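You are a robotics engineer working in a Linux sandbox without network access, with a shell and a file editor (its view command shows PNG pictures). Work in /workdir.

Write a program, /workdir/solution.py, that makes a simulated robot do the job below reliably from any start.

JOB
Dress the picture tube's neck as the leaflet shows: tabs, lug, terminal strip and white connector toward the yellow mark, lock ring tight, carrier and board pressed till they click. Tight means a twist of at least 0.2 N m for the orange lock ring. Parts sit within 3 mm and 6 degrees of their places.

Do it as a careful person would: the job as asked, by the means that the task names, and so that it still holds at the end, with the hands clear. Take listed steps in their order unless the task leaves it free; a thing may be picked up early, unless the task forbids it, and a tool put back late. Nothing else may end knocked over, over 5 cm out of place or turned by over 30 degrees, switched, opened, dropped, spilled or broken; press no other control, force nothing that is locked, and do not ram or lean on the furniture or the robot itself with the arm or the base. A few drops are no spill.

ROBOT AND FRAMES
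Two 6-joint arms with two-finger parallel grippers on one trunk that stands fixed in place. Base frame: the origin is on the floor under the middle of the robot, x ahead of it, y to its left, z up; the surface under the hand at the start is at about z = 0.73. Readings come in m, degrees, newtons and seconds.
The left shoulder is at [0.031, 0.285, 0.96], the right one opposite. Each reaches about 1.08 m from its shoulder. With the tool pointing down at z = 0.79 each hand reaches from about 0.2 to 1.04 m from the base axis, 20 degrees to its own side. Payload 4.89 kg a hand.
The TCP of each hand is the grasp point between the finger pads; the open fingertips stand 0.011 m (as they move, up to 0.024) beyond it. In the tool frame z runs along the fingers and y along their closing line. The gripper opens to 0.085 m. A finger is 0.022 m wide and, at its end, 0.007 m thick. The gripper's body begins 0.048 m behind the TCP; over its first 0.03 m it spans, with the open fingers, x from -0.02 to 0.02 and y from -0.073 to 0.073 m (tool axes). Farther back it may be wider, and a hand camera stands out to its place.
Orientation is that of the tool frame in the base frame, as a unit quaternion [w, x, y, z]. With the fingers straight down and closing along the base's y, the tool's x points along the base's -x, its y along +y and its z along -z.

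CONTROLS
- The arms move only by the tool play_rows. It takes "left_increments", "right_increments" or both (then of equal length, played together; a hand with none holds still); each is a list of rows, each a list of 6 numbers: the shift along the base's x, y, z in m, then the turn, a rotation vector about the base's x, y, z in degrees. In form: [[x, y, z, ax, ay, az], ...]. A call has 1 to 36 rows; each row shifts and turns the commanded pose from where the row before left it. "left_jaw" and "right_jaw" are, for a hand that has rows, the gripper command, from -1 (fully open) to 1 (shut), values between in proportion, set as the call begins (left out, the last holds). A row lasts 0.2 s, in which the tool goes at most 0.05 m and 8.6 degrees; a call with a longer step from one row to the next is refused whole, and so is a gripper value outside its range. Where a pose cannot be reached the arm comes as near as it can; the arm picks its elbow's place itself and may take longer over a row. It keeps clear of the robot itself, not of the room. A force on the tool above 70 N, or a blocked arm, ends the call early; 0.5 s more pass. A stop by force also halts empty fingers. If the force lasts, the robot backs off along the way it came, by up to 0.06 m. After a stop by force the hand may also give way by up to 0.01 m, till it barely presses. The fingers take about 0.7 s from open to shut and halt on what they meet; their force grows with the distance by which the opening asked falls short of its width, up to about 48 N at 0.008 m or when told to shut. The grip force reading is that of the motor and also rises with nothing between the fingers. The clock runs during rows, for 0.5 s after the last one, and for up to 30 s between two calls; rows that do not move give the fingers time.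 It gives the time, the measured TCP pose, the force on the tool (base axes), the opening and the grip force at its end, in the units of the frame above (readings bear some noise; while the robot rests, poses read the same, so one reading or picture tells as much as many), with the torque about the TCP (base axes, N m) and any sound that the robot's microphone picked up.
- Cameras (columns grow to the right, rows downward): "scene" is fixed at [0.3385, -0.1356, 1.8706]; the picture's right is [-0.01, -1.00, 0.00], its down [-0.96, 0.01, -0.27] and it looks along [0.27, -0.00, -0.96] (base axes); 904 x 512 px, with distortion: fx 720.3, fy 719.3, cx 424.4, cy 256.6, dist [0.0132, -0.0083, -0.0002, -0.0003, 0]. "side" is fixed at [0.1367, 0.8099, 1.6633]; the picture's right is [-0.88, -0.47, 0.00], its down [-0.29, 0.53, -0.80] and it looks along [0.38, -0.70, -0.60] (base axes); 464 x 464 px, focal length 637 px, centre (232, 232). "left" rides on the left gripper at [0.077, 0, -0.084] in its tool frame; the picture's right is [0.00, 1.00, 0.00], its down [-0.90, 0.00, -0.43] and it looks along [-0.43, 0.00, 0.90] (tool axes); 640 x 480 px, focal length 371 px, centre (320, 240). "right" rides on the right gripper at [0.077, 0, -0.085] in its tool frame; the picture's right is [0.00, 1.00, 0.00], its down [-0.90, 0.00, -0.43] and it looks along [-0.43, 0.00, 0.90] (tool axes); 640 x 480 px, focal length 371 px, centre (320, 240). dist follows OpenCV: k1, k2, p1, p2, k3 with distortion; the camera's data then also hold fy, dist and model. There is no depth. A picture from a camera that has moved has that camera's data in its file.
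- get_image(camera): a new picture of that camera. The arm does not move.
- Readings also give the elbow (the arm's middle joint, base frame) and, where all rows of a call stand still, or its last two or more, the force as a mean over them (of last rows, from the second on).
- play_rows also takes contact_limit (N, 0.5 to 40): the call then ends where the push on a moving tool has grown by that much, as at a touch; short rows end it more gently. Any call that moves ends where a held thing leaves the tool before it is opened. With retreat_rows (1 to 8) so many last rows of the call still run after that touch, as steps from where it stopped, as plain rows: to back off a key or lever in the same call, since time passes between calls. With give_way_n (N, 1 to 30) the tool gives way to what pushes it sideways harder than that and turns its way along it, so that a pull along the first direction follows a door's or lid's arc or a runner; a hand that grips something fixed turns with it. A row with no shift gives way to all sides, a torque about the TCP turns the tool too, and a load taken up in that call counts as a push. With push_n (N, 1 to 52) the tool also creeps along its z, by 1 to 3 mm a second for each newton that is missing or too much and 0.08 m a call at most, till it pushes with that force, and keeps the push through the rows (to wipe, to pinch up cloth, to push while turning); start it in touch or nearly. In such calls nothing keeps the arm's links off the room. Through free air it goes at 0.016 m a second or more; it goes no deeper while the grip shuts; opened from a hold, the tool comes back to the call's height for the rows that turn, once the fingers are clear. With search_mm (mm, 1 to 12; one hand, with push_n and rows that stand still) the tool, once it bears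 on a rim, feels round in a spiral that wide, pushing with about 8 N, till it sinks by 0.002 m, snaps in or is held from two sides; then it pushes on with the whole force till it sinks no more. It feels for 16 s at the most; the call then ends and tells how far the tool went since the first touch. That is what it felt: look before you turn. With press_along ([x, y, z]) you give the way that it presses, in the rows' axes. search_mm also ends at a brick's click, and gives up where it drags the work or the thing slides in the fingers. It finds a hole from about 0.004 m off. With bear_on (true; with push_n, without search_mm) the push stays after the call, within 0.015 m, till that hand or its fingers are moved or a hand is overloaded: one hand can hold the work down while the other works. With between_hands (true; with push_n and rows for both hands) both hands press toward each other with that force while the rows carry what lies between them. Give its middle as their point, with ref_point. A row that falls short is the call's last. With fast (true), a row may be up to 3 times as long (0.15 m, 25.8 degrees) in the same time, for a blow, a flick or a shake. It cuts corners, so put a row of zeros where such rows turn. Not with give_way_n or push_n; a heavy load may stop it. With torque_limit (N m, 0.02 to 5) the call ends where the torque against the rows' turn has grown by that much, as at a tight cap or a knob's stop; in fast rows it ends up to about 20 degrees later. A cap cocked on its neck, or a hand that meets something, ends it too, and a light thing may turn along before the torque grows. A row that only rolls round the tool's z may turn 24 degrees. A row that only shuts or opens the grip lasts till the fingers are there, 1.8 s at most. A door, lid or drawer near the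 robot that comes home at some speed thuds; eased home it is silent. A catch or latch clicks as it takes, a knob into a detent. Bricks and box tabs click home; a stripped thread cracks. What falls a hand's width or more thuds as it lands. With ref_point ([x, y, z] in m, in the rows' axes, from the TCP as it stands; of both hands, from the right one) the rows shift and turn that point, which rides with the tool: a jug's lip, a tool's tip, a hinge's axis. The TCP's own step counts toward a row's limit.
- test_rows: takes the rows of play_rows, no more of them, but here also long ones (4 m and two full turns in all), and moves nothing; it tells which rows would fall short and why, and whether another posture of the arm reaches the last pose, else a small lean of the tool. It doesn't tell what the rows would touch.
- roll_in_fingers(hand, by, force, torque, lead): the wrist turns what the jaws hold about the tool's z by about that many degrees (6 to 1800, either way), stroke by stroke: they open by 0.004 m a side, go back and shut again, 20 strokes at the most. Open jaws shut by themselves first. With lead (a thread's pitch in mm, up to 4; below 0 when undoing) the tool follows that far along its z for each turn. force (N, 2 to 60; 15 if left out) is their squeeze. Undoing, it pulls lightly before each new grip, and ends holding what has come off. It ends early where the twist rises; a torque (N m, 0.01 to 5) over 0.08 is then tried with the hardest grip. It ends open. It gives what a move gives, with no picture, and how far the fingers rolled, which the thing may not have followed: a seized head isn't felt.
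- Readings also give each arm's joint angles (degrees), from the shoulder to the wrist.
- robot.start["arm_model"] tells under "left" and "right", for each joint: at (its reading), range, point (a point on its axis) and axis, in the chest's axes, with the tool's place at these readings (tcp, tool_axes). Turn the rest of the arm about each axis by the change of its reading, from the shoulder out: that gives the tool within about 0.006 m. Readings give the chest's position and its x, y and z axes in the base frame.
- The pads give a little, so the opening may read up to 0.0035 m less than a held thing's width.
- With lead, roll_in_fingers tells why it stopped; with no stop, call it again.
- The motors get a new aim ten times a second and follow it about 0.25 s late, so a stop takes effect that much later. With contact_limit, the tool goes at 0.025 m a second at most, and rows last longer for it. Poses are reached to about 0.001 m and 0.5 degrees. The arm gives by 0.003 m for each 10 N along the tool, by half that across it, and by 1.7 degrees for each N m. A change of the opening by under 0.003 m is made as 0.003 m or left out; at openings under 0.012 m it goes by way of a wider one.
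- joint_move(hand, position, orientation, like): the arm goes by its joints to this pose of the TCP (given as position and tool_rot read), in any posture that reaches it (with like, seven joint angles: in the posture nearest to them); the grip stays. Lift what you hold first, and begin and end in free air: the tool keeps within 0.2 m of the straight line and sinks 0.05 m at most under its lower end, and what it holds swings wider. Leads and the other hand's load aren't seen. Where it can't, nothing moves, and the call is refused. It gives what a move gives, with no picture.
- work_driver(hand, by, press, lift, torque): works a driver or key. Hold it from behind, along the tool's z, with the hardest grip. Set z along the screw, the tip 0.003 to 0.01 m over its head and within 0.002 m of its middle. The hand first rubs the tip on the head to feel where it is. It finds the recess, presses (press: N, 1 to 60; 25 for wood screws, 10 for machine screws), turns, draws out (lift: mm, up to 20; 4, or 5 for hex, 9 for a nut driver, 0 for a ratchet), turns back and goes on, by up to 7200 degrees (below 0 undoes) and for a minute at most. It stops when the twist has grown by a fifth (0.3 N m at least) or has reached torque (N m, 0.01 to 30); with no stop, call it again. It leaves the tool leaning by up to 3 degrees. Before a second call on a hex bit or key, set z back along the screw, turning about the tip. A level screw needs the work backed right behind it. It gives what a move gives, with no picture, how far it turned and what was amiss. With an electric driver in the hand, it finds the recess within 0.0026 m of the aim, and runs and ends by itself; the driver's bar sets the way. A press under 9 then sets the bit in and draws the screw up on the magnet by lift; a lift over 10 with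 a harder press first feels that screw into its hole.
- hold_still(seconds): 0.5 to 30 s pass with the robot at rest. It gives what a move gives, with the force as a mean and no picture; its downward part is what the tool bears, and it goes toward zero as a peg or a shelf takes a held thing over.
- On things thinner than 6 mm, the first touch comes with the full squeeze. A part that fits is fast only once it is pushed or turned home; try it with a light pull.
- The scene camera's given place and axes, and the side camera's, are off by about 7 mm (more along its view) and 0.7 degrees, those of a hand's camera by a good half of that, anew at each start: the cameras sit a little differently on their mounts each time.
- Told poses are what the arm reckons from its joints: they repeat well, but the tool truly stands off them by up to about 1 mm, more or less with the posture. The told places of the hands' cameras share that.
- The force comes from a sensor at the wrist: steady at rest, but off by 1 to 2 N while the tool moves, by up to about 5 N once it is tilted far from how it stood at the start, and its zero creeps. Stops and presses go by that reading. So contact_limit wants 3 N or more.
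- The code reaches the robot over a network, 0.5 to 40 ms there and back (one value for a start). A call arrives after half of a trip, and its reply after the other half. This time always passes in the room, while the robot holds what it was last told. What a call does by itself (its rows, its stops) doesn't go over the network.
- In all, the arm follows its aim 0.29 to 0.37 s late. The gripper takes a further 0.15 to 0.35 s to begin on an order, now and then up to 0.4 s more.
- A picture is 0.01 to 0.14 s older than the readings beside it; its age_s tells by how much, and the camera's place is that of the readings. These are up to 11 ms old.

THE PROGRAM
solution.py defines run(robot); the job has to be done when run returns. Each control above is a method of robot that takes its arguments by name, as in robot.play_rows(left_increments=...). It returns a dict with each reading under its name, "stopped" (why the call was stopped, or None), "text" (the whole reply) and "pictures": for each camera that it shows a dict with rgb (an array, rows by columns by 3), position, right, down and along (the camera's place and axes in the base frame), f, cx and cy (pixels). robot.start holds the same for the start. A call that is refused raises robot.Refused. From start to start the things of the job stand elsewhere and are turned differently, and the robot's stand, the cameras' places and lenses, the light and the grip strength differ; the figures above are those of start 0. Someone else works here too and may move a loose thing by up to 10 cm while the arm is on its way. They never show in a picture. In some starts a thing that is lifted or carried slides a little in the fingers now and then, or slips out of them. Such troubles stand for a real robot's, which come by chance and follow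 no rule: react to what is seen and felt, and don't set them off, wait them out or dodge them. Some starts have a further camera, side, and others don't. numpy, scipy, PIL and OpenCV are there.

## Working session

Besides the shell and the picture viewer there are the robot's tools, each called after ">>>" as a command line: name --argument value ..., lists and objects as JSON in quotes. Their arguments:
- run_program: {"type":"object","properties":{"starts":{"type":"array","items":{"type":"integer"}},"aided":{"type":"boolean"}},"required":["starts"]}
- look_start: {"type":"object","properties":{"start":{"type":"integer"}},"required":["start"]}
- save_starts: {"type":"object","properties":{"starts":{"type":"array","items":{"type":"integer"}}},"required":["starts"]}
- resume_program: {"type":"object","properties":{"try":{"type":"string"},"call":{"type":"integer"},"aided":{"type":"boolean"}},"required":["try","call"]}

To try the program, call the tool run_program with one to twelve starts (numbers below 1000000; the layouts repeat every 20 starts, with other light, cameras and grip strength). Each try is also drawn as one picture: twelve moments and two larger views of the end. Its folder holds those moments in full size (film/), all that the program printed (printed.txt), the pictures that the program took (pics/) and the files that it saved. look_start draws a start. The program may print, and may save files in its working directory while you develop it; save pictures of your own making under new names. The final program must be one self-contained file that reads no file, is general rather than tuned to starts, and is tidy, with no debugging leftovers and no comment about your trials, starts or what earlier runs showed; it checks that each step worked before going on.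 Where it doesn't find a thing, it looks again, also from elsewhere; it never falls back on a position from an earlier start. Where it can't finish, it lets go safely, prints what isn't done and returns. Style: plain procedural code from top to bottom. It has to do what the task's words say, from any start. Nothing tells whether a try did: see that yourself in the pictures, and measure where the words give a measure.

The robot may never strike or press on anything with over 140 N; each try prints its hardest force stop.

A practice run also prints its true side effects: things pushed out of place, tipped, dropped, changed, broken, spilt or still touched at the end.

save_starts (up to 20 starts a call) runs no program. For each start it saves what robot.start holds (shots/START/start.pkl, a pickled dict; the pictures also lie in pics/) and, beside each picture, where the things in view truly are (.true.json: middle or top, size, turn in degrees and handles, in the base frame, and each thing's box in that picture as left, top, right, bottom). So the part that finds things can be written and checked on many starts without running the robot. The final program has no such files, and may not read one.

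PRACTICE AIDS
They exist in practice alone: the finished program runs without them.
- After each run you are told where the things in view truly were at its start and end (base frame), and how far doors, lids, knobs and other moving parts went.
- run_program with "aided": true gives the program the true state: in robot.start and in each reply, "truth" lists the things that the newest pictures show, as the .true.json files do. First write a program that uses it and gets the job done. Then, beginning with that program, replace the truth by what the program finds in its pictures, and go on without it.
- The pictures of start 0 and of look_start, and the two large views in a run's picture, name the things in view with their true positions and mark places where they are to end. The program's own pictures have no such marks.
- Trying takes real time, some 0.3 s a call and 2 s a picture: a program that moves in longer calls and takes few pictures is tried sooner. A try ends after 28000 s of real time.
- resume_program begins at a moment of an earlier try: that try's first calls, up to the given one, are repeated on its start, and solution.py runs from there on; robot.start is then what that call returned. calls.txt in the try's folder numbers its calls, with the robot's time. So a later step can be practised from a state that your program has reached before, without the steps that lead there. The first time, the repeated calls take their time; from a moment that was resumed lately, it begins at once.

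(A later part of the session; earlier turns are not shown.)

```bash
cd /workdir && cat src/c_vision.py src/d_hand.py
```

```text
# ---------------------------------------------------------------- fitting shapes to pictures

def project(picture, points):
    local = apply(np.linalg.inv(picture['camera']), points)
    return picture['f'] * local[..., :2] / np.maximum(local[..., 2:], 0.005) + picture['centre']


def on_level(picture, pixels, height):
    """Where the rays through the pixels meet a level plane."""
    pixels = (np.asarray(pixels, float) - picture['centre']) / picture['f']
    rays = np.concatenate([pixels, np.ones_like(pixels[..., :1])], -1) @ picture['camera'][:3, :3].T
    eye = picture['camera'][:3, 3]
    return eye + rays * (height - eye[2]) / np.minimum(rays[..., 2:], -0.05)


def likeness(picture, colour):
    """How well each pixel matches a colour, from 0 to 1."""
    if colour not in picture:
        hue, saturation, brightness = cv2.split(cv2.cvtColor(np.nan_to_num(np.exp(picture['tone']) - 0.1), cv2.COLOR_RGB2HSV))
        hues, saturations, brightnesses = COLOURS[colour]
        miss = np.maximum(np.abs(wrap(hue - sum(hues) / 2)) - (hues[1] - hues[0]) / 2, 0) / 8
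        miss += np.abs(saturation - np.clip(saturation, *saturations)) / 0.1
        miss += np.abs(np.log(np.clip(brightness, 0.01, 1) / np.clip(brightness, 0.01, None).clip(*brightnesses))) / 0.45
        if colour == 'lacquer':     # glare pales the board to the mat's green, but it stays the more colourful
            chroma = np.log(saturation * brightness + 0.005)
            mat = np.median(np.r_[chroma[likeness(picture, 'mat') > 0.5], -2.5])
            miss += np.clip(np.minimum((mat + 0.45 - chroma) / 0.3, (0.45 - saturation) / 0.1), 0, 1)
        picture[colour] = np.uint8(255 * np.clip(1 - miss, 0, 1) * picture['free'])
    return picture[colour] / np.float32(255)


def outline(solid, inset, spacing):
    """Evenly spaced points round a solid's cross-section, with their outward normals."""
    angles = (np.arange(129) + 0.5) * np.pi / 64
    normals = np.stack([np.cos(angles), np.sin(angles)], 1)
    points = solid['middle'] + np.sign(normals) * (solid['half'] - solid['corner']) + (solid['corner'] - inset) * normals
    way = np.r_[0, np.cumsum(np.linalg.norm(np.diff(points, axis=0), axis=1))]
    count = int(np.clip(way[-1] / spacing, 8, 96))
    stops = (np.arange(count) + 0.5) * way[-1] / count
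    sampled = np.stack([np.interp(stops, way, column) for column in np.c_[points, normals].T], 1)
    return sampled[:, :2], unit(sampled[:, 2:])


def inside(solid, points):
    beyond = np.abs(points[..., :2] - solid['middle']) - solid['half'] + solid['corner']
    depth = solid['corner'] - np.hypot(*np.moveaxis(np.maximum(beyond, 0), -1, 0)) - np.minimum(beyond.max(-1), 0)
    return (depth > 0) & (depth < solid['wall'])


def crossed(solid, starts, eye, toward_eye):
    """Whether the lines of sight through the points pass through a solid in front of or behind them."""
    levels = np.linspace(solid['low'], solid['high'], int(np.clip((solid['high'] - solid['low']) / MM, 3, 20)))
    share = (levels - starts[:, 2:]) / (eye[2] - starts[:, 2:])
    hits = inside(solid, starts[:, None] + share[..., None] * (eye - starts)[:, None])
    return (hits & ((share > 0) == toward_eye)).any(1)


def visible_edges(shape, eye, others=()):
    """Samples of a shape's edges as seen from the eye: a row holds the point, its outward normal, the
    room on the inner side, the number of its solid, and whether another colour lies beyond it."""
    rows = []
    for number, solid in enumerate(shape):
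        room = min(solid['wall'] / 2, solid['half'].min())
        for inset, sign in [(0.0, 1)] + [(solid['wall'], -1)] * bool(np.isfinite(solid['wall'])):
            points, normals = outline(solid, inset, (1.0 if solid['keyed'] else 2.0) * MM)
            ones = np.ones(len(points))
            facing = sign * np.sum((eye[:2] - points) * normals, 1) > 0
            for level, seen in ((solid['high'], facing | (eye[2] > solid['high'])),
                                (solid['low'], facing | (eye[2] < solid['low']))):
                rows.append(np.c_[points, level * ones, sign * normals, 0 * ones, room * ones, number * ones, ones][seen])
    rows = np.concatenate(rows)
    starts = rows[:, :3] + 0.05 * MM * (rows[:, 3:6] + np.sign(eye[2] - rows[:, 2:3]) * UP)
    hidden = np.any([crossed(solid, starts, eye, True) for solid in [*shape, *others]], 0)
    rows = rows[~hidden]
    starts = rows[:, :3] + 0.4 * MM * rows[:, 3:6] + 0.05 * MM * np.sign(eye[2] - rows[:, 2:3]) * UP
    colours = np.array([solid['colour'] for solid in shape])[rows[:, 7].astype(int)]
    for solid in sorted(shape, key=lambda solid: -abs(solid['high'] - eye[2])):
        behind = crossed(solid, starts, eye, False)
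        rows[behind, 8] = colours[behind] != solid['colour']
    return rows


def layers(picture, shape):
    """The picture's likeness to each colour of a shape, stacked one below the other, and each solid's layer."""
    colours = tuple(sorted({solid['colour'] for solid in shape}))
    if picture.get('stacked') != colours:
        picture['stack'] = np.concatenate([likeness(picture, colour) for colour in colours])
        picture['stacked'] = colours
    return picture['stack'], np.array([colours.index(solid['colour']) for solid in shape])


def sight(shape, pose, pictures, others=()):
    """Pairs each picture with the edges that it should show."""
    return [(picture, visible_edges(shape, apply(np.linalg.inv(pose), picture['camera'][:3, 3]), others))
            for picture in pictures]


def varied(pose, changes):
    """The pose after each change: a shift, then two tilts and a turn about the pose's own axes, in degrees."""
    result = np.tile(pose, (len(changes), 1, 1))
    tilts = Rotation.from_rotvec(changes[:, 3:] * [1, 1, 0], degrees=True).as_matrix()
    turns = Rotation.from_rotvec(changes[:, 3:] * UP, degrees=True).as_matrix()
    result[:, :3, :3] = pose[:3, :3] @ tilts @ turns
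    result[:, :3, 3] += changes[:, :3]
    return result


def match(shape, pose, changes, views, reach, weights=(1.0, 0.5)):
    """How well the pictures bear out the shape's edges after each change, judged `reach` to either side.
    The weights are those of any contrast across an edge and of the right colour ending there."""
    total = np.zeros(len(changes))
    poses = {True: varied(pose, changes), False: varied(pose, changes * [1, 1, 1, 1, 1, 0])}
    for picture, edges in views:
        stack, layer = layers(picture, shape)
        height, width = picture['free'].shape
        step = max(reach, 0.9 * np.linalg.norm(pose[:3, 3] - picture['camera'][:3, 3]) / picture['f'])
        keyed = np.array([solid['keyed'] for solid in shape])[edges[:, 7].astype(int)]
        for turning in set(keyed):
            rows = edges[keyed == turning]
            points = np.r_[rows[:, :3] - np.minimum(step, rows[:, 6:7]) * rows[:, 3:6], rows[:, :3] + step * rows[:, 3:6]]
            to_camera = (np.linalg.inv(picture['camera']) @ poses[turning])[:, :3].astype(np.float32)
            x, y, z = np.moveaxis(to_camera @ np.c_[points, np.ones(len(points))].T.astype(np.float32), 1, 0)
            scale = np.float32(picture['f']) / np.maximum(z, 0.005)
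            across = np.clip(x * scale + np.float32(picture['centre'][0]), 0, width - 1)
            down = np.clip(y * scale + np.float32(picture['centre'][1]), 0, height - 1)
            tones = cv2.remap(picture['tone'], across, down, cv2.INTER_LINEAR)
            down += np.tile(height * layer[rows[:, 7].astype(int)], 2).astype(np.float32)
            ending = np.subtract(*np.hsplit(cv2.remap(stack, across, down, cv2.INTER_LINEAR), 2))
            jump = np.subtract(*np.hsplit(tones, 2))
            contrast = np.sqrt(jump[..., 0] ** 2 + jump[..., 1] ** 2 + jump[..., 2] ** 2)
            total += np.nansum(weights[0] * contrast / (contrast + 0.5) + weights[1] * ending * rows[:, 8], 1) / len(edges)
    return total / len(views)


def refine(shape, pose, pictures, spread, others=(), reach=2 * MM):
    """The best-matching pose near the given one, and its score. `spread` is the uncertainty of
    x, y, z (m) and of the two tilts and the turn (degrees); zero holds a value fixed."""
    random = np.random.default_rng(0)
    spread = np.array(spread, float)
    while True:
        views = sight(shape, pose, pictures, others)
        centre, scatter = np.zeros(6), np.diag(spread)
        for _ in range(5):
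            changes = centre + np.r_[np.zeros((1, 6)), random.normal(size=(120, len(scatter))) @ scatter]
            scores = match(shape, pose, changes, views, reach)
            elite = changes[np.argsort(-scores)[:14]]
            centre, scatter = elite[0], (elite - elite[0]) / 4.2
        pose = varied(pose, centre[None])[0]
        if reach < 0.3 * MM:
            return pose, scores.max()
        spread = np.minimum(spread, reach * np.array([0.7, 0.7, 0.7, 1500, 1500, 1500]))
        reach /= 2


def best_turn(shape, pose, pictures, turns, others=()):
    """The pose turned about its axis to where the shape's keyed solids match best."""
    keyed = [solid for solid in shape if solid['keyed']]
    if not keyed:
        return pose
    others = [solid for solid in shape if not solid['keyed']] + list(others)
    changes = np.zeros((7, 6))
    changes[:, 5] = np.linspace(-6, 6, 7)
    fits = []
    for turn in turns:
        trial = pose @ upright((0, 0, 0), turn)
        scores = match(keyed, trial, changes, sight(keyed, trial, pictures, others), 0.8 * MM)
        fits.append((varied(trial, changes)[scores.argmax()], scores.max()))
    return best(fits)[0]


def belief(shape, pose, pictures, others=()):
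    """From 0 to 1: how surely the shape is there. Both its edges and its colours have to be seen."""
    views = sight(shape, pose, pictures, others)
    edges, colours = (match(shape, pose, STILL[None], views, MM, weights)[0] for weights in ((1, 0), (0, 1)))
    return float(np.sqrt(edges * max(colours, 0) / np.mean([rows[:, 8].mean() for _, rows in views])))


# ---------------------------------------------------------------- the hand's shape

def overhang(opening):
    """How far the fingertips stand beyond the TCP."""
    return float(np.interp(opening, [0.01, 0.028, 0.042, 0.055, 0.07, 0.085],
                           [0.0244, 0.0237, 0.0222, 0.020, 0.0163, 0.011]))


def finger_balls(opening):
    """Balls (x, y, z, radius) in the tool frame that fill the fingers and their links."""
    tip, face = overhang(opening) / MM, opening / 2 / MM
    knuckle = np.array([55 + face / 6, -63.5 - face * 0.55])
    joint = np.array([face + 25.5, tip - 51])
    balls = [(x, face + 3.5, tip - rise, 3.7) for x in (-7.5, -2.5, 2.5, 7.5) for rise in np.arange(3.5, 40, 4)]
    for start, end, half_width in ((np.array([face + 8, tip - 30]), joint, 7), (joint, knuckle, 7),
                                   (np.array([face + 7.5, tip - 44.5]), np.array([13, -77]), 13)):
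        balls += [(x, *point, 7.5) for x in (-half_width, 0, half_width) for point in np.linspace(start, end, 7)]
    balls = MM * np.array(balls)
    return np.r_[balls, balls * [1, -1, 1, 1]]


def hand_balls(opening):
    """Balls that fill the whole hand: fingers, palm, body, wrist, camera and cable box."""
    rest = [(x, y, -63, 15) for x in (-5, 5) for y in (-22, 0, 22)]
    rest += [(0, 0, z, 43) for z in (-108, -135, -165, -200)]
    rest += [(0, 0, -242, 62), (84, 0, -97, 24), (55, 0, -110, 14), (-52, 0, -120, 20)]
    return np.r_[finger_balls(opening), MM * np.array(rest)]
```

```bash
cd /workdir && cat src/e_motion.py src/f_scene.py
```

```text
# ---------------------------------------------------------------- moving

def reading(job, name):
    return np.array(job['reply'][job['hand'] + '_' + name])


def tcp(job):
    turn = Rotation.from_quat(np.roll(reading(job, 'tool_rot'), -1)).as_rotvec(degrees=True)
    return frame(reading(job, 'position'), turn)


def play(job, rows, opening=None, **limits):
    """Plays rows with the working hand and tells why they stopped early, if they did."""
    if opening is not None:
        limits[job['hand'] + '_jaw'] = float(np.clip(1 - 2 * opening / WIDE, -1, 1))
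    for first in range(0, len(rows), 36):
        limits[job['hand'] + '_increments'] = np.array(rows[first:first + 36], float).tolist()
        job['reply'] = job['robot'].play_rows(**limits)
        heard = str(job['reply'].get('heard'))
        job['clicks'] += heard.count('snap') - heard.count('pop')
        if job['reply']['stopped']:
            break
    return job['reply']['stopped']


def path(start, goal, pace=0.045):
    """Poses along a straight move, on which the wrist never turns through its stop."""
    yaws = np.array([tool_yaw(start), tool_yaw(goal)])
    leans = [Rotation.from_matrix((upright((0, 0, 0), -yaw) @ pose)[:3, :3]) for yaw, pose in zip(yaws, (start, goal))]
    swing = (leans[1] * leans[0].inv()).as_rotvec(degrees=True)
    shift = goal[:3, 3] - start[:3, 3]
    count = 1 + int(max(np.linalg.norm(shift) / pace, (abs(yaws[1] - yaws[0]) + np.linalg.norm(swing)) / 8))
    first = frame(turn=leans[0].as_rotvec(degrees=True))
    return [upright(start[:3, 3] + share * shift, yaws @ [1 - share, share]) @ frame(turn=share * swing) @ first
            for share in np.linspace(0, 1, count + 1)]


def rows_along(poses):
    return [np.r_[after[:3, 3] - before[:3, 3],
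                  Rotation.from_matrix(after[:3, :3] @ before[:3, :3].T).as_rotvec(degrees=True)]
            for before, after in zip(poses, poses[1:])]


def move(job, goal, pace=0.045, opening=None, **limits):
    return play(job, rows_along(path(tcp(job), goal, pace)) + [STILL], opening, **limits)


def glide(job, shift, pace=0.01, **limits):
    """Moves the aim by a shift, which keeps a fine alignment across it."""
    count = 1 + int(np.linalg.norm(shift) / pace)
    return play(job, [np.r_[shift, 0, 0, 0] / count] * count + [STILL], **limits)


def twist(job, angle, pace, pitch=0.0, **limits):
    """Rolls the hand about its own axis, counter-clockwise as seen from above, following a thread's pitch."""
    count = 1 + int(abs(angle) / (pace + 0.01))
    row = np.r_[pitch / 360 * UP, -tcp(job)[:3, 2]] * angle / count
    return play(job, [row] * count + [STILL], **limits)


def set_jaws(job, opening):
    play(job, [STILL] * 5, opening)


def align(job, goal):
    """Brings the fingertips closely over their place at the goal. The last bit is made with the wrist, whose steps are finer."""
    for _ in range(6):
        miss = apply(goal - tcp(job), overhang(0) * UP) * [1, 1, 0]
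        if np.linalg.norm(miss) < 0.3 * MM:
            break
        swing = np.degrees(np.cross(miss, UP) / WRIST) * (np.linalg.norm(miss) < 0.8 * MM)
        play(job, [np.r_[miss, swing], STILL])


# ---------------------------------------------------------------- the hand's camera

def develop(job, shot):
    """Adds what follows from the camera's calibration: its true place, true colours and the fingers' mask."""
    mount, gain = job['cameras'].get(job['hand'], (np.eye(4), None))
    gain = white_gain([shot]) if gain is None else gain
    picture = dict(shot, camera=shot['camera'] @ mount)
    picture['tone'] = np.log(cv2.GaussianBlur((shot['raw'] * gain / 255).astype(np.float32), (0, 0), 0.6) + 0.1)
    free = np.zeros(shot['raw'].shape[:2], np.uint8)
    free[2:-2, 2:-2] = 1
    balls = finger_balls(shot['opening'])
    middles = apply(shot['tool'], balls[:, :3])
    radii = 1.1 * balls[:, 3] * shot['f'] / apply(np.linalg.inv(picture['camera']), middles)[:, 2]
    for pixel, radius in zip(project(picture, middles), radii):
        cv2.circle(free, (round(pixel[0]), round(pixel[1])), round(radius), 0, -1)
    picture['free'] = free > 0
    picture['tone'][free == 0] = np.nan
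    return picture


def shoot(job):
    image = job['robot'].get_image(camera=job['hand'])['pictures'][job['hand']]
    camera = frame(image['position'])
    camera[:3, :3] = Rotation.from_matrix(np.array([image['right'], image['down'], image['along']]).T).as_matrix()
    return dict(raw=np.array(image['rgb']), camera=camera, f=image['f'], centre=np.array([image['cx'], image['cy']]) - 0.5,
                tool=tcp(job), opening=reading(job, 'gripper_width'))


def look(job):
    return develop(job, shoot(job))


def white_gain(shots):
    """Channel gains that make the palest things in view, above all the leaflet, neutral."""
    pixels = np.concatenate([shot['raw'][::2, ::2].reshape(-1, 3) for shot in shots])
    pixels = pixels[pixels.max(1) < 250]
    white = np.median(pixels[pixels.min(1) >= np.percentile(pixels.min(1), 96)], 0)
    return white.mean() / white


def calibrate(job, shots):
    """Finds how the camera really sits on its mount: rays to the same spot from different poses must meet."""
    sift = cv2.SIFT_create(1500)
    features = [sift.detectAndCompute(cv2.cvtColor(shot['raw'], cv2.COLOR_RGB2GRAY), None) for shot in shots]
    pairs = np.array([(one, other, *features[one][0][first.queryIdx].pt, *features[other][0][first.trainIdx].pt)
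                      for one in range(len(shots)) for other in range(one)
                      for first, second in cv2.BFMatcher().knnMatch(features[one][1], features[other][1], k=2)
                      if first.distance < 0.7 * second.distance])
    pairs = pairs[np.abs(pairs[:, 2:4] - pairs[:, 4:]).sum(1) > 6]
    told = np.array([shot['camera'] for shot in shots])

    def misses(mount):
        cameras = (told @ frame(MM * mount[:3], mount[3:]))[pairs[:, :2].astype(int)]
        local = (pairs[:, 2:].reshape(-1, 2, 2) - 0.25 - shots[0]['centre']) / shots[0]['f']
        rays = unit(np.einsum('npij,npj->npi', cameras[..., :3, :3], np.dstack([local, np.ones((len(pairs), 2))])))
        planes = np.cross((cameras[:, 1, :3, 3] - cameras[:, 0, :3, 3])[:, None], rays)
        return shots[0]['f'] * np.sum(planes[:, 0] * rays[:, 1], 1) / np.linalg.norm(planes, axis=(1, 2))

    mount = np.zeros(6)
    pairs = pairs[np.abs(misses(mount)) < 20]
    for scale in (3, 1, 0.4):
        mount = least_squares(misses, mount, loss='cauchy', f_scale=scale).x
    job['cameras'][job['hand']] = frame(MM * mount[:3], mount[3:]), white_gain(shots)
    return np.sum(np.abs(misses(mount)) < 0.7) > 150


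# ---------------------------------------------------------------- finding things

CELL = 2 * MM
PLAN = np.stack(np.meshgrid(np.arange(0.3, 1.1, CELL), np.arange(-0.8, 0.5, CELL), indexing='ij'), -1)
SLANT = frame(turn=(0, 61, 0))      # of the leaflet's face


def from_above(picture, image, height):
    """An image of the picture's size, laid onto the floor plan at a height."""
    pixels = project(picture, np.dstack([PLAN, np.full(PLAN.shape[:2], height)]))
    return cv2.remap(image.astype(np.float32), pixels.astype(np.float32), None, cv2.INTER_LINEAR)


def off_leaflet(job, picture):
    """A mask of the pixels that show neither the fingers nor the leaflet with its drawings."""
    face = apply(job['leaflet'] @ SLANT, np.c_[outline(SHAPES['leaflet'][0], 0.004, 0.01)[0], np.zeros(96)])
    face = face[apply(np.linalg.inv(picture['camera']), face)[:, 2] > 0.02]
    mask = picture['free'].astype(np.float32)
    if len(face):
        cv2.fillConvexPoly(mask, cv2.convexHull(project(picture, face).astype(np.int32)), 0)
    return mask


def showing(pictures, point):
    result = []
    for picture in pictures:
        across, down = project(picture, point)
        height, width = picture['free'].shape
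        if 15 < across < width - 15 and 15 < down < height - 15 and picture['free'][int(down), int(across)]:
            result.append(picture)
    return result


def find_tube(pictures):
    """The tube's frame on the table, from the yellow mark and the stand that it lies on; None if unseen."""
    shape, fits = SHAPES['stand'], [(None, 0.45, None)]
    for picture in pictures:
        yellow = from_above(picture, likeness(picture, 'yellow'), TABLE + 0.012) > 0.4
        count, labels = cv2.connectedComponents(yellow.astype(np.uint8))
        blobs = [PLAN[labels == label] for label in range(1, count)]
        for blob, yaw in product((blob for blob in blobs if 180 < len(blob) * (CELL / MM) ** 2 < 600), range(-180, 180, 5)):
            pose = upright((*blob.mean(0), TABLE), yaw) @ frame((-0.067, 0, 0))
            fits.append((pose, match(shape, pose, STILL[None], sight(shape, pose, [picture]), 6 * MM)[0], picture))
    pose, _, picture = best(fits)
    return None if pose is None else refine(shape, pose, [picture], [2 * MM, 2 * MM, 0, 0, 0, 2])[0]


def find_bench(pictures):
    """The lowest and the highest corner (x, y) of the green bench top."""
    mat = np.max([from_above(picture, likeness(picture, 'mat'), TABLE) for picture in pictures], 0)
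    mat = cv2.morphologyEx((cv2.blur(mat, (3, 3)) > 0.5).astype(np.uint8), cv2.MORPH_OPEN, np.ones((5, 5)))
    _, labels, stats, _ = cv2.connectedComponentsWithStats(mat)
    large = 1 + np.flatnonzero(stats[1:, cv2.CC_STAT_AREA] > 0.1 * stats[1:, cv2.CC_STAT_AREA].max())
    return np.percentile(PLAN[np.isin(labels, large)], [0.3, 99.7], axis=0)


def on_bench(job, places, margin=0.0):
    return np.all((places > job['bench'][0] + margin) & (places < job['bench'][1] - margin), -1)


def find_leaflet(job, pictures):
    """The frame at the middle of the leaflet's lower edge, x toward its reader."""
    shape = SHAPES['leaflet']
    pose = upright((*job['bench'].mean(0), TABLE), yaw_of(job['tube']))
    for step, count, turn in ((0.016, 16, 8), (0.006, 4, 3), (0.002, 4, 1)):
        offsets = step * np.arange(-count, count + 1)
        changes = np.array([(x, y, 0, 0, 0, 0) for x in offsets for y in offsets])
        trials = [pose @ upright((0, 0, 0), turn * k) for k in range(-2, 3)]
        scores = np.array([match(shape, trial @ SLANT, changes, sight(shape, trial @ SLANT, pictures), step) for trial in trials])
        which, where = np.unravel_index(scores.argmax(), scores.shape)
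        pose = shifted(trials[which], changes[where, :3])
    return pose


def find_woodwork(job, pictures):
    """Points on the tops of the peg boards and of the somewhat higher rails."""
    masks = [off_leaflet(job, picture) for picture in pictures]
    votes = sum(from_above(picture, (likeness(picture, 'wood') - 0.35) * mask, TABLE + 0.01)
                for picture, mask in zip(pictures, masks))
    wood = (votes > 0) & on_bench(job, PLAN)
    wood = cv2.morphologyEx(wood.astype(np.uint8), cv2.MORPH_OPEN, np.ones((3, 3)))
    broad = cv2.dilate(cv2.erode(wood, np.ones((11, 11))), np.ones((17, 17)))
    return np.c_[PLAN[wood > 0], TABLE + np.where(broad[wood > 0], 0.008, 0.012)]


def hints(job, name, picture):
    """Places where a picture shows a patch with the colour and outline of a part's main solid."""
    solid = SHAPES[name][0]
    level = TABLE + np.mean(RESTS[name]) + solid['high']
    patch = from_above(picture, likeness(picture, solid['colour']) * off_leaflet(job, picture), level)
    span = np.arange(-1, 1.001, 1 / round(np.linalg.norm(solid['half']) / CELL + 4))
    cells = np.stack(np.meshgrid(span, span, [0], indexing='ij'), -1)[:, :, 0] * CELL * (len(span) // 2)
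    yaws = np.arange(0, 180, 12 if solid['keyed'] else 180)
    responses = []
    for yaw in yaws:
        body = inside(solid, apply(upright((0, 0, 0), -yaw), cells)).astype(np.float32)
        around = cv2.dilate(body, np.ones((9, 9))) - cv2.dilate(body, np.ones((3, 3)))
        responses.append(cv2.filter2D(patch, -1, body / body.sum() - around / around.sum()))
    response = np.max(responses, 0) * on_bench(job, PLAN, -0.08)
    peaks = np.argwhere((response == cv2.dilate(response, np.ones((21, 21)))) & (response > 0.12))
    for row, column in sorted(peaks, key=lambda peak: -response[tuple(peak)])[:4]:
        pixel = project(picture, np.r_[PLAN[row, column], level])
        yaw = yaws[np.argmax([each[row, column] for each in responses])]
        yield response[row, column], [upright(on_level(picture, pixel, TABLE + rest + solid['high']) - solid['high'] * UP, yaw)
                                      for rest in RESTS[name]]


def fit_part(name, pose, pictures, depth):
    """Fits a part whose turn is unknown. Returns its pose and score."""
    shape = SHAPES[name]
    body = [solid for solid in shape if solid is shape[0] or not solid['keyed']]
    spread = np.array([2.5 * MM, 2.5 * MM, depth, LEANS[name], LEANS[name], 4])
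    if name == 'overturned yoke':       # it may have keeled over to any side
        pose = best(refine(body, pose @ frame(turn=(*lean, 0)), pictures, spread * [2, 2, 0, 1, 1, 0], reach=6 * MM)
                    for lean in product((-36, 0, 36), repeat=2))[0]
    pose = refine(body, pose, pictures, spread, reach=3.5 * MM)[0]
    if not LEANS[name]:
        pose = best_turn(shape, pose, pictures, range(0, 360, 90 if name == 'board' else 12))
    pose = refine(shape, pose, pictures, [0.3 * MM, 0.3 * MM, depth / 5, 0, 0, 1.5], reach=0.5 * MM)[0]
    return pose, belief(shape, pose, pictures) * (pose[2, 3] > TABLE + min(RESTS[name]) - 0.008)


def find_parts(job, name, pictures):
    """The poses and scores of what looks like a loose part of that name, best first."""
    wanted = max(1, sum(part['name'] == name for part in job['parts'][job['done']:]))
    found = []
    for _, poses in sorted((hint for picture in pictures for hint in hints(job, name, picture)), key=lambda hint: -hint[0]):
        if len(found) > 5 or sum(score > 1.4 * FOUND for _, score in distinct(found)) >= wanted:
            break
        if any(np.linalg.norm((pose - other)[:2, 3]) < 0.012 for pose in poses for other, _ in found):
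            continue
        results = []
        for pose in poses:
            views = showing(pictures, apply(pose, SHAPES[name][0]['high'] * UP))
            views = sorted(views, key=lambda view: np.linalg.norm(view['camera'][:3, 3] - pose[:3, 3]))[:3]
            if views:
                results.append(fit_part(name, pose, views, 1.5 * MM if len(views) > 1 else 0))
        found += distinct(results)[:1]
    return distinct(found)


def distinct(found):
    """The best of the fits at each place, best first."""
    found = sorted(found, key=lambda result: -result[1])
    return [(pose, score) for index, (pose, score) in enumerate(found)
            if all(np.linalg.norm((pose - other)[:2, 3]) > 0.025 for other, _ in found[:index])]
```

```bash
cd /workdir && cat src/g_plan.py
```

```text
# ---------------------------------------------------------------- keeping clear of things

def surface(shape, pose):
    """Points on the sides and tops of a shape's solids."""
    points = []
    for solid in shape:
        ticks = [np.linspace(-half, half, 2 + int(half / 0.002)) * 0.99 for half in solid['half']]
        top = solid['middle'] + np.stack(np.meshgrid(*ticks), -1).reshape(-1, 2)
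        top, rim = top[inside(solid, top)], outline(solid, 0, 0.004)[0]
        points.append(np.c_[top, np.full(len(top), solid['high'])])
        points += [np.c_[rim, np.full(len(rim), z)] for z in np.arange(solid['high'], solid['low'] - MM, -0.004)]
    return apply(pose, np.concatenate(points))


def loose(job):
    return [part for part in job['parts'][job['done']:] if part['pose'] is not None]


def map_obstacles(job, wanted=None):
    """Notes what stands in the way, each with the margin to keep, leaving out the wanted part."""
    tent = np.r_[np.linspace((0, 0), (-0.147, 0.266), 60), np.linspace((-0.147, 0.266), (-0.193, 0), 30)]
    leaflet = apply(job['leaflet'], [(x, y, z) for x, z in tent for y in np.linspace(-0.21, 0.21, 85)])
    tall = [surface(BARE_TUBE + DRESSING * (job['done'] > 1), job['tube'])]
    tall += [surface(PEG, upright((*place, TABLE), 0)) for place in job['pegs']
             if wanted is None or np.linalg.norm(place - wanted['pose'][:2, 3]) > 0.008]
    tall += [surface(SHAPES[part['name']], part['pose']) for part in loose(job) if part is not wanted]
    job['obstacles'] = [(cKDTree(leaflet), 4 * MM), (cKDTree(np.concatenate(tall)), MM), (cKDTree(job['woodwork']), 0)]


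def clearance(job, poses, balls):
    """The least room, up to 2 cm, between the hand at these poses and the things and walls around."""
    middles = np.concatenate([apply(pose, balls[:, :3]) for pose in poses])
    radii = np.tile(balls[:, 3], len(poses))
    gaps = [np.min(tree.query(middles, distance_upper_bound=0.09)[0] - radii) - margin for tree, margin in job['obstacles']]
    gaps.append(job['bench'][1, 0] - np.max(middles[:, 0] + radii))
    gaps.append(min(apply(pose, -WRIST * UP)[1] for pose in poses) - job['bench'][0, 1] - FOREARM)
    return min(0.02, *gaps)


def reachable(job, poses):
    rows = [row.tolist() for row in rows_along([tcp(job), tool(poses[0][:3, 3]), *poses])]
    return 'fall short' not in job['robot'].test_rows(**{job['hand'] + '_increments': rows})['text']


def raised(pose, height):
    return shifted(pose, max(height - pose[2, 3], 0) * UP)


def travel(job, goal, opening=None, load=None):
    """Goes up, across and down, no higher than it takes to stay clear. Tells whether it arrived."""
    start = tcp(job)
    balls = hand_balls(max(reading(job, 'gripper_width'), opening or 0))
    if load is not None:
        points = surface(SHAPES[load['name']], load['hold'])[::5]
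        balls = np.r_[balls, np.c_[points, np.full(len(points), 0.008)]]
    lowest = TABLE + 0.07 + np.max(balls[:, 2] + balls[:, 3])
    for height in np.arange(lowest, 1.1, 0.02):
        if clearance(job, path(raised(start, height), raised(goal, height), 0.012), balls) > 0.007:
            break
    if height > start[2, 3] and move(job, raised(start, height), 0.025):
        return False
    if move(job, raised(goal, height), opening=opening):
        return False
    return height <= goal[2, 3] or not move(job, goal, 0.025)


def vantage(job, point, yaws, opening):
    """The lowest clear pose of the hand over a point, at one of the yaws; None if there is none."""
    place = np.array([point[0], max(point[1], job['bench'][0, 1] + FOREARM + 0.009), point[2]])
    for rise in np.arange(0, 0.26, 0.02):
        for back in (0, 0.03, 0.06):
            for yaw in yaws:
                pose = tool(place + [-back, 0, rise], yaw)
                if (YAWS[0] <= yaw <= YAWS[1] and clearance(job, column(pose), hand_balls(opening)) > 0.008
                        and reachable(job, [pose])):
                    return pose
    return None


def column(pose):
    return [shifted(pose, rise * UP) for rise in (0, 0.012, 0.03, 0.05, 0.075, 0.1, 0.13)]


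# ---------------------------------------------------------------- choosing a grip

def coil_grips(part):
    """Pinches of the coil's rod, all round it and leaning a little, as deep as the table allows."""
    points, normals = outline(SHAPES['coil'][0], 0.005, 0.008)
    tips = np.array([(x, y, overhang(0.01)) for x in (-0.011, 0.011) for y in (-0.018, 0.018)])
    for (point, normal), side, tilt, roll in product(zip(points, normals), (-90, 90), (0, -12, 12, -24, 24), (0, -7, 7)):
        grip = tool((*point, 0.005), np.degrees(np.arctan2(normal[1], normal[0])) + side, tilt, roll)
        grip = grip @ frame((0, 0, 0.006 - overhang(0.01)))
        lift = max(TABLE + 0.7 * MM - apply(part['pose'] @ grip, tips)[:, 2].min(), 0)
        if lift < 2.5 * MM + 0.008 * np.sin(np.radians(abs(tilt))):
            on_corner = 2 * abs(normal[0] * normal[1])
            yield abs(tilt) / 24 + abs(roll) / 20 + lift / (3 * MM) + on_corner, shifted(grip, lift * UP), 0.011, 0.011


def overturned_grips(part):
    """Grips across the round top of an overturned part, with the fingers about level with each other."""
    width, tips = GRIPS[part['name']]
    for turn, tilt in product(range(0, 360, 10), range(-40, 41, 10)):
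        grip = tool((0, 0, 0), turn, tilt) @ frame((0, 0, -tips - overhang(width)))
        _, sideways, downward = (part['pose'] @ grip)[2, :3]
        if abs(sideways) < 0.2 and downward < -0.75:
            yield 5 * (abs(sideways) + 1 + downward) + abs(tilt) / 30, grip, width, 0.01


def grips(part, leaning):
    """Ways to take a part: (cost, tool pose in the part's frame, width of the hold, spare opening on the approach)."""
    if part['name'] == 'coil':
        return list(coil_grips(part))
    if part['name'] in OVERTURNED:
        return list(overturned_grips(part))
    width, *depths = GRIPS[part['name']]
    turns = range(-45, 46, 15) if is_keyed(part) else range(-180, 180, 15)
    if part['name'] == 'board':
        turns = (0, -90, 90, 180)
    elif leaning and is_keyed(part):
        turns = [*turns, *range(135, 226, 15)]
    options = []
    for tilt, turn, spare in product((0, -10, 10, -20, 20) if leaning else (0,), turns, (0.016, 0.008)):
        cost = abs(turn) / 90 * is_keyed(part) + (spare < 0.016) + abs(tilt) / 10
        dip = 0.011 * np.sin(np.radians(abs(tilt)))
        holds = [(2 * (tips > depths[0]), max(tips, depths[0] + dip) * UP, width) for tips in depths
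                 if part['pose'][2, 3] + tips > TABLE + 0.5 * MM or tips == depths[-1]]
        if part['name'] == 'board' and leaning and turn % 180 == 0:     # by the connector, if there is no room beside it
            holds.append((5, (0.0187, 0, 0.015 + dip), 0.02))
        options += [(cost + extra, tool(point, 180 + turn, tilt) @ frame((0, 0, -overhang(span))), span, spare)
                    for extra, point, span in holds]
    return options


def is_keyed(part):
    return any(solid['keyed'] for solid in SHAPES[part['name']])


def seats(job, part, grip):
    """The poses in which the part may end on the tube."""
    seat = job['tube'] @ frame(part['seat'] * UP)
    if part['name'] == 'coil':
        return [seat, seat @ upright((0, 0, 0), 180)]
    return [seat if is_keyed(part) else seat @ upright((0, 0, 0), 180 - tool_yaw(grip))]


def plan_grip(job, part, to_seat=True):
    """The best grip that the working hand can make where the part lies and, if asked, at its seat."""
    options = []
    for cost, grip, width, spare in grips(part, not to_seat):
        for seat in seats(job, part, grip) if to_seat else [part['pose']]:
            poses = [part['pose'] @ grip, seat @ grip]
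            yaws = np.array([tool_yaw(pose) for pose in poses])
            if np.all((yaws > YAWS[0]) & (yaws < YAWS[1])):
                misses = sum(abs(wrap(yaws[0] - yaw, 180)) < 30 for yaw in part['missed'])
                options.append((cost + 2 * misses + np.abs(yaws).sum() / 300 + 5 * poses[0][0, 3], grip, width, width + spare, seat))
    options.sort(key=lambda option: option[0])
    plan = None
    for cost, grip, width, opening, seat in options:
        if plan is not None and cost >= plan['cost']:
            break
        pose, balls = part['pose'] @ grip, hand_balls(opening)
        poses = column(pose) + column(shifted(seat @ grip, 0.018 * UP)) * (part['name'] == 'coil')
        room = clearance(job, poses[::7], balls)
        room = clearance(job, poses, balls) if room > 0 else room
        cost += max(0.005 - room, 0) / MM
        if room > 0 and (plan is None or cost < plan['cost']) and reachable(job, [shifted(pose, 0.13 * UP), pose]):
            plan = dict(cost=cost, grip=grip, width=width, opening=opening, seat=seat)
    return plan
```

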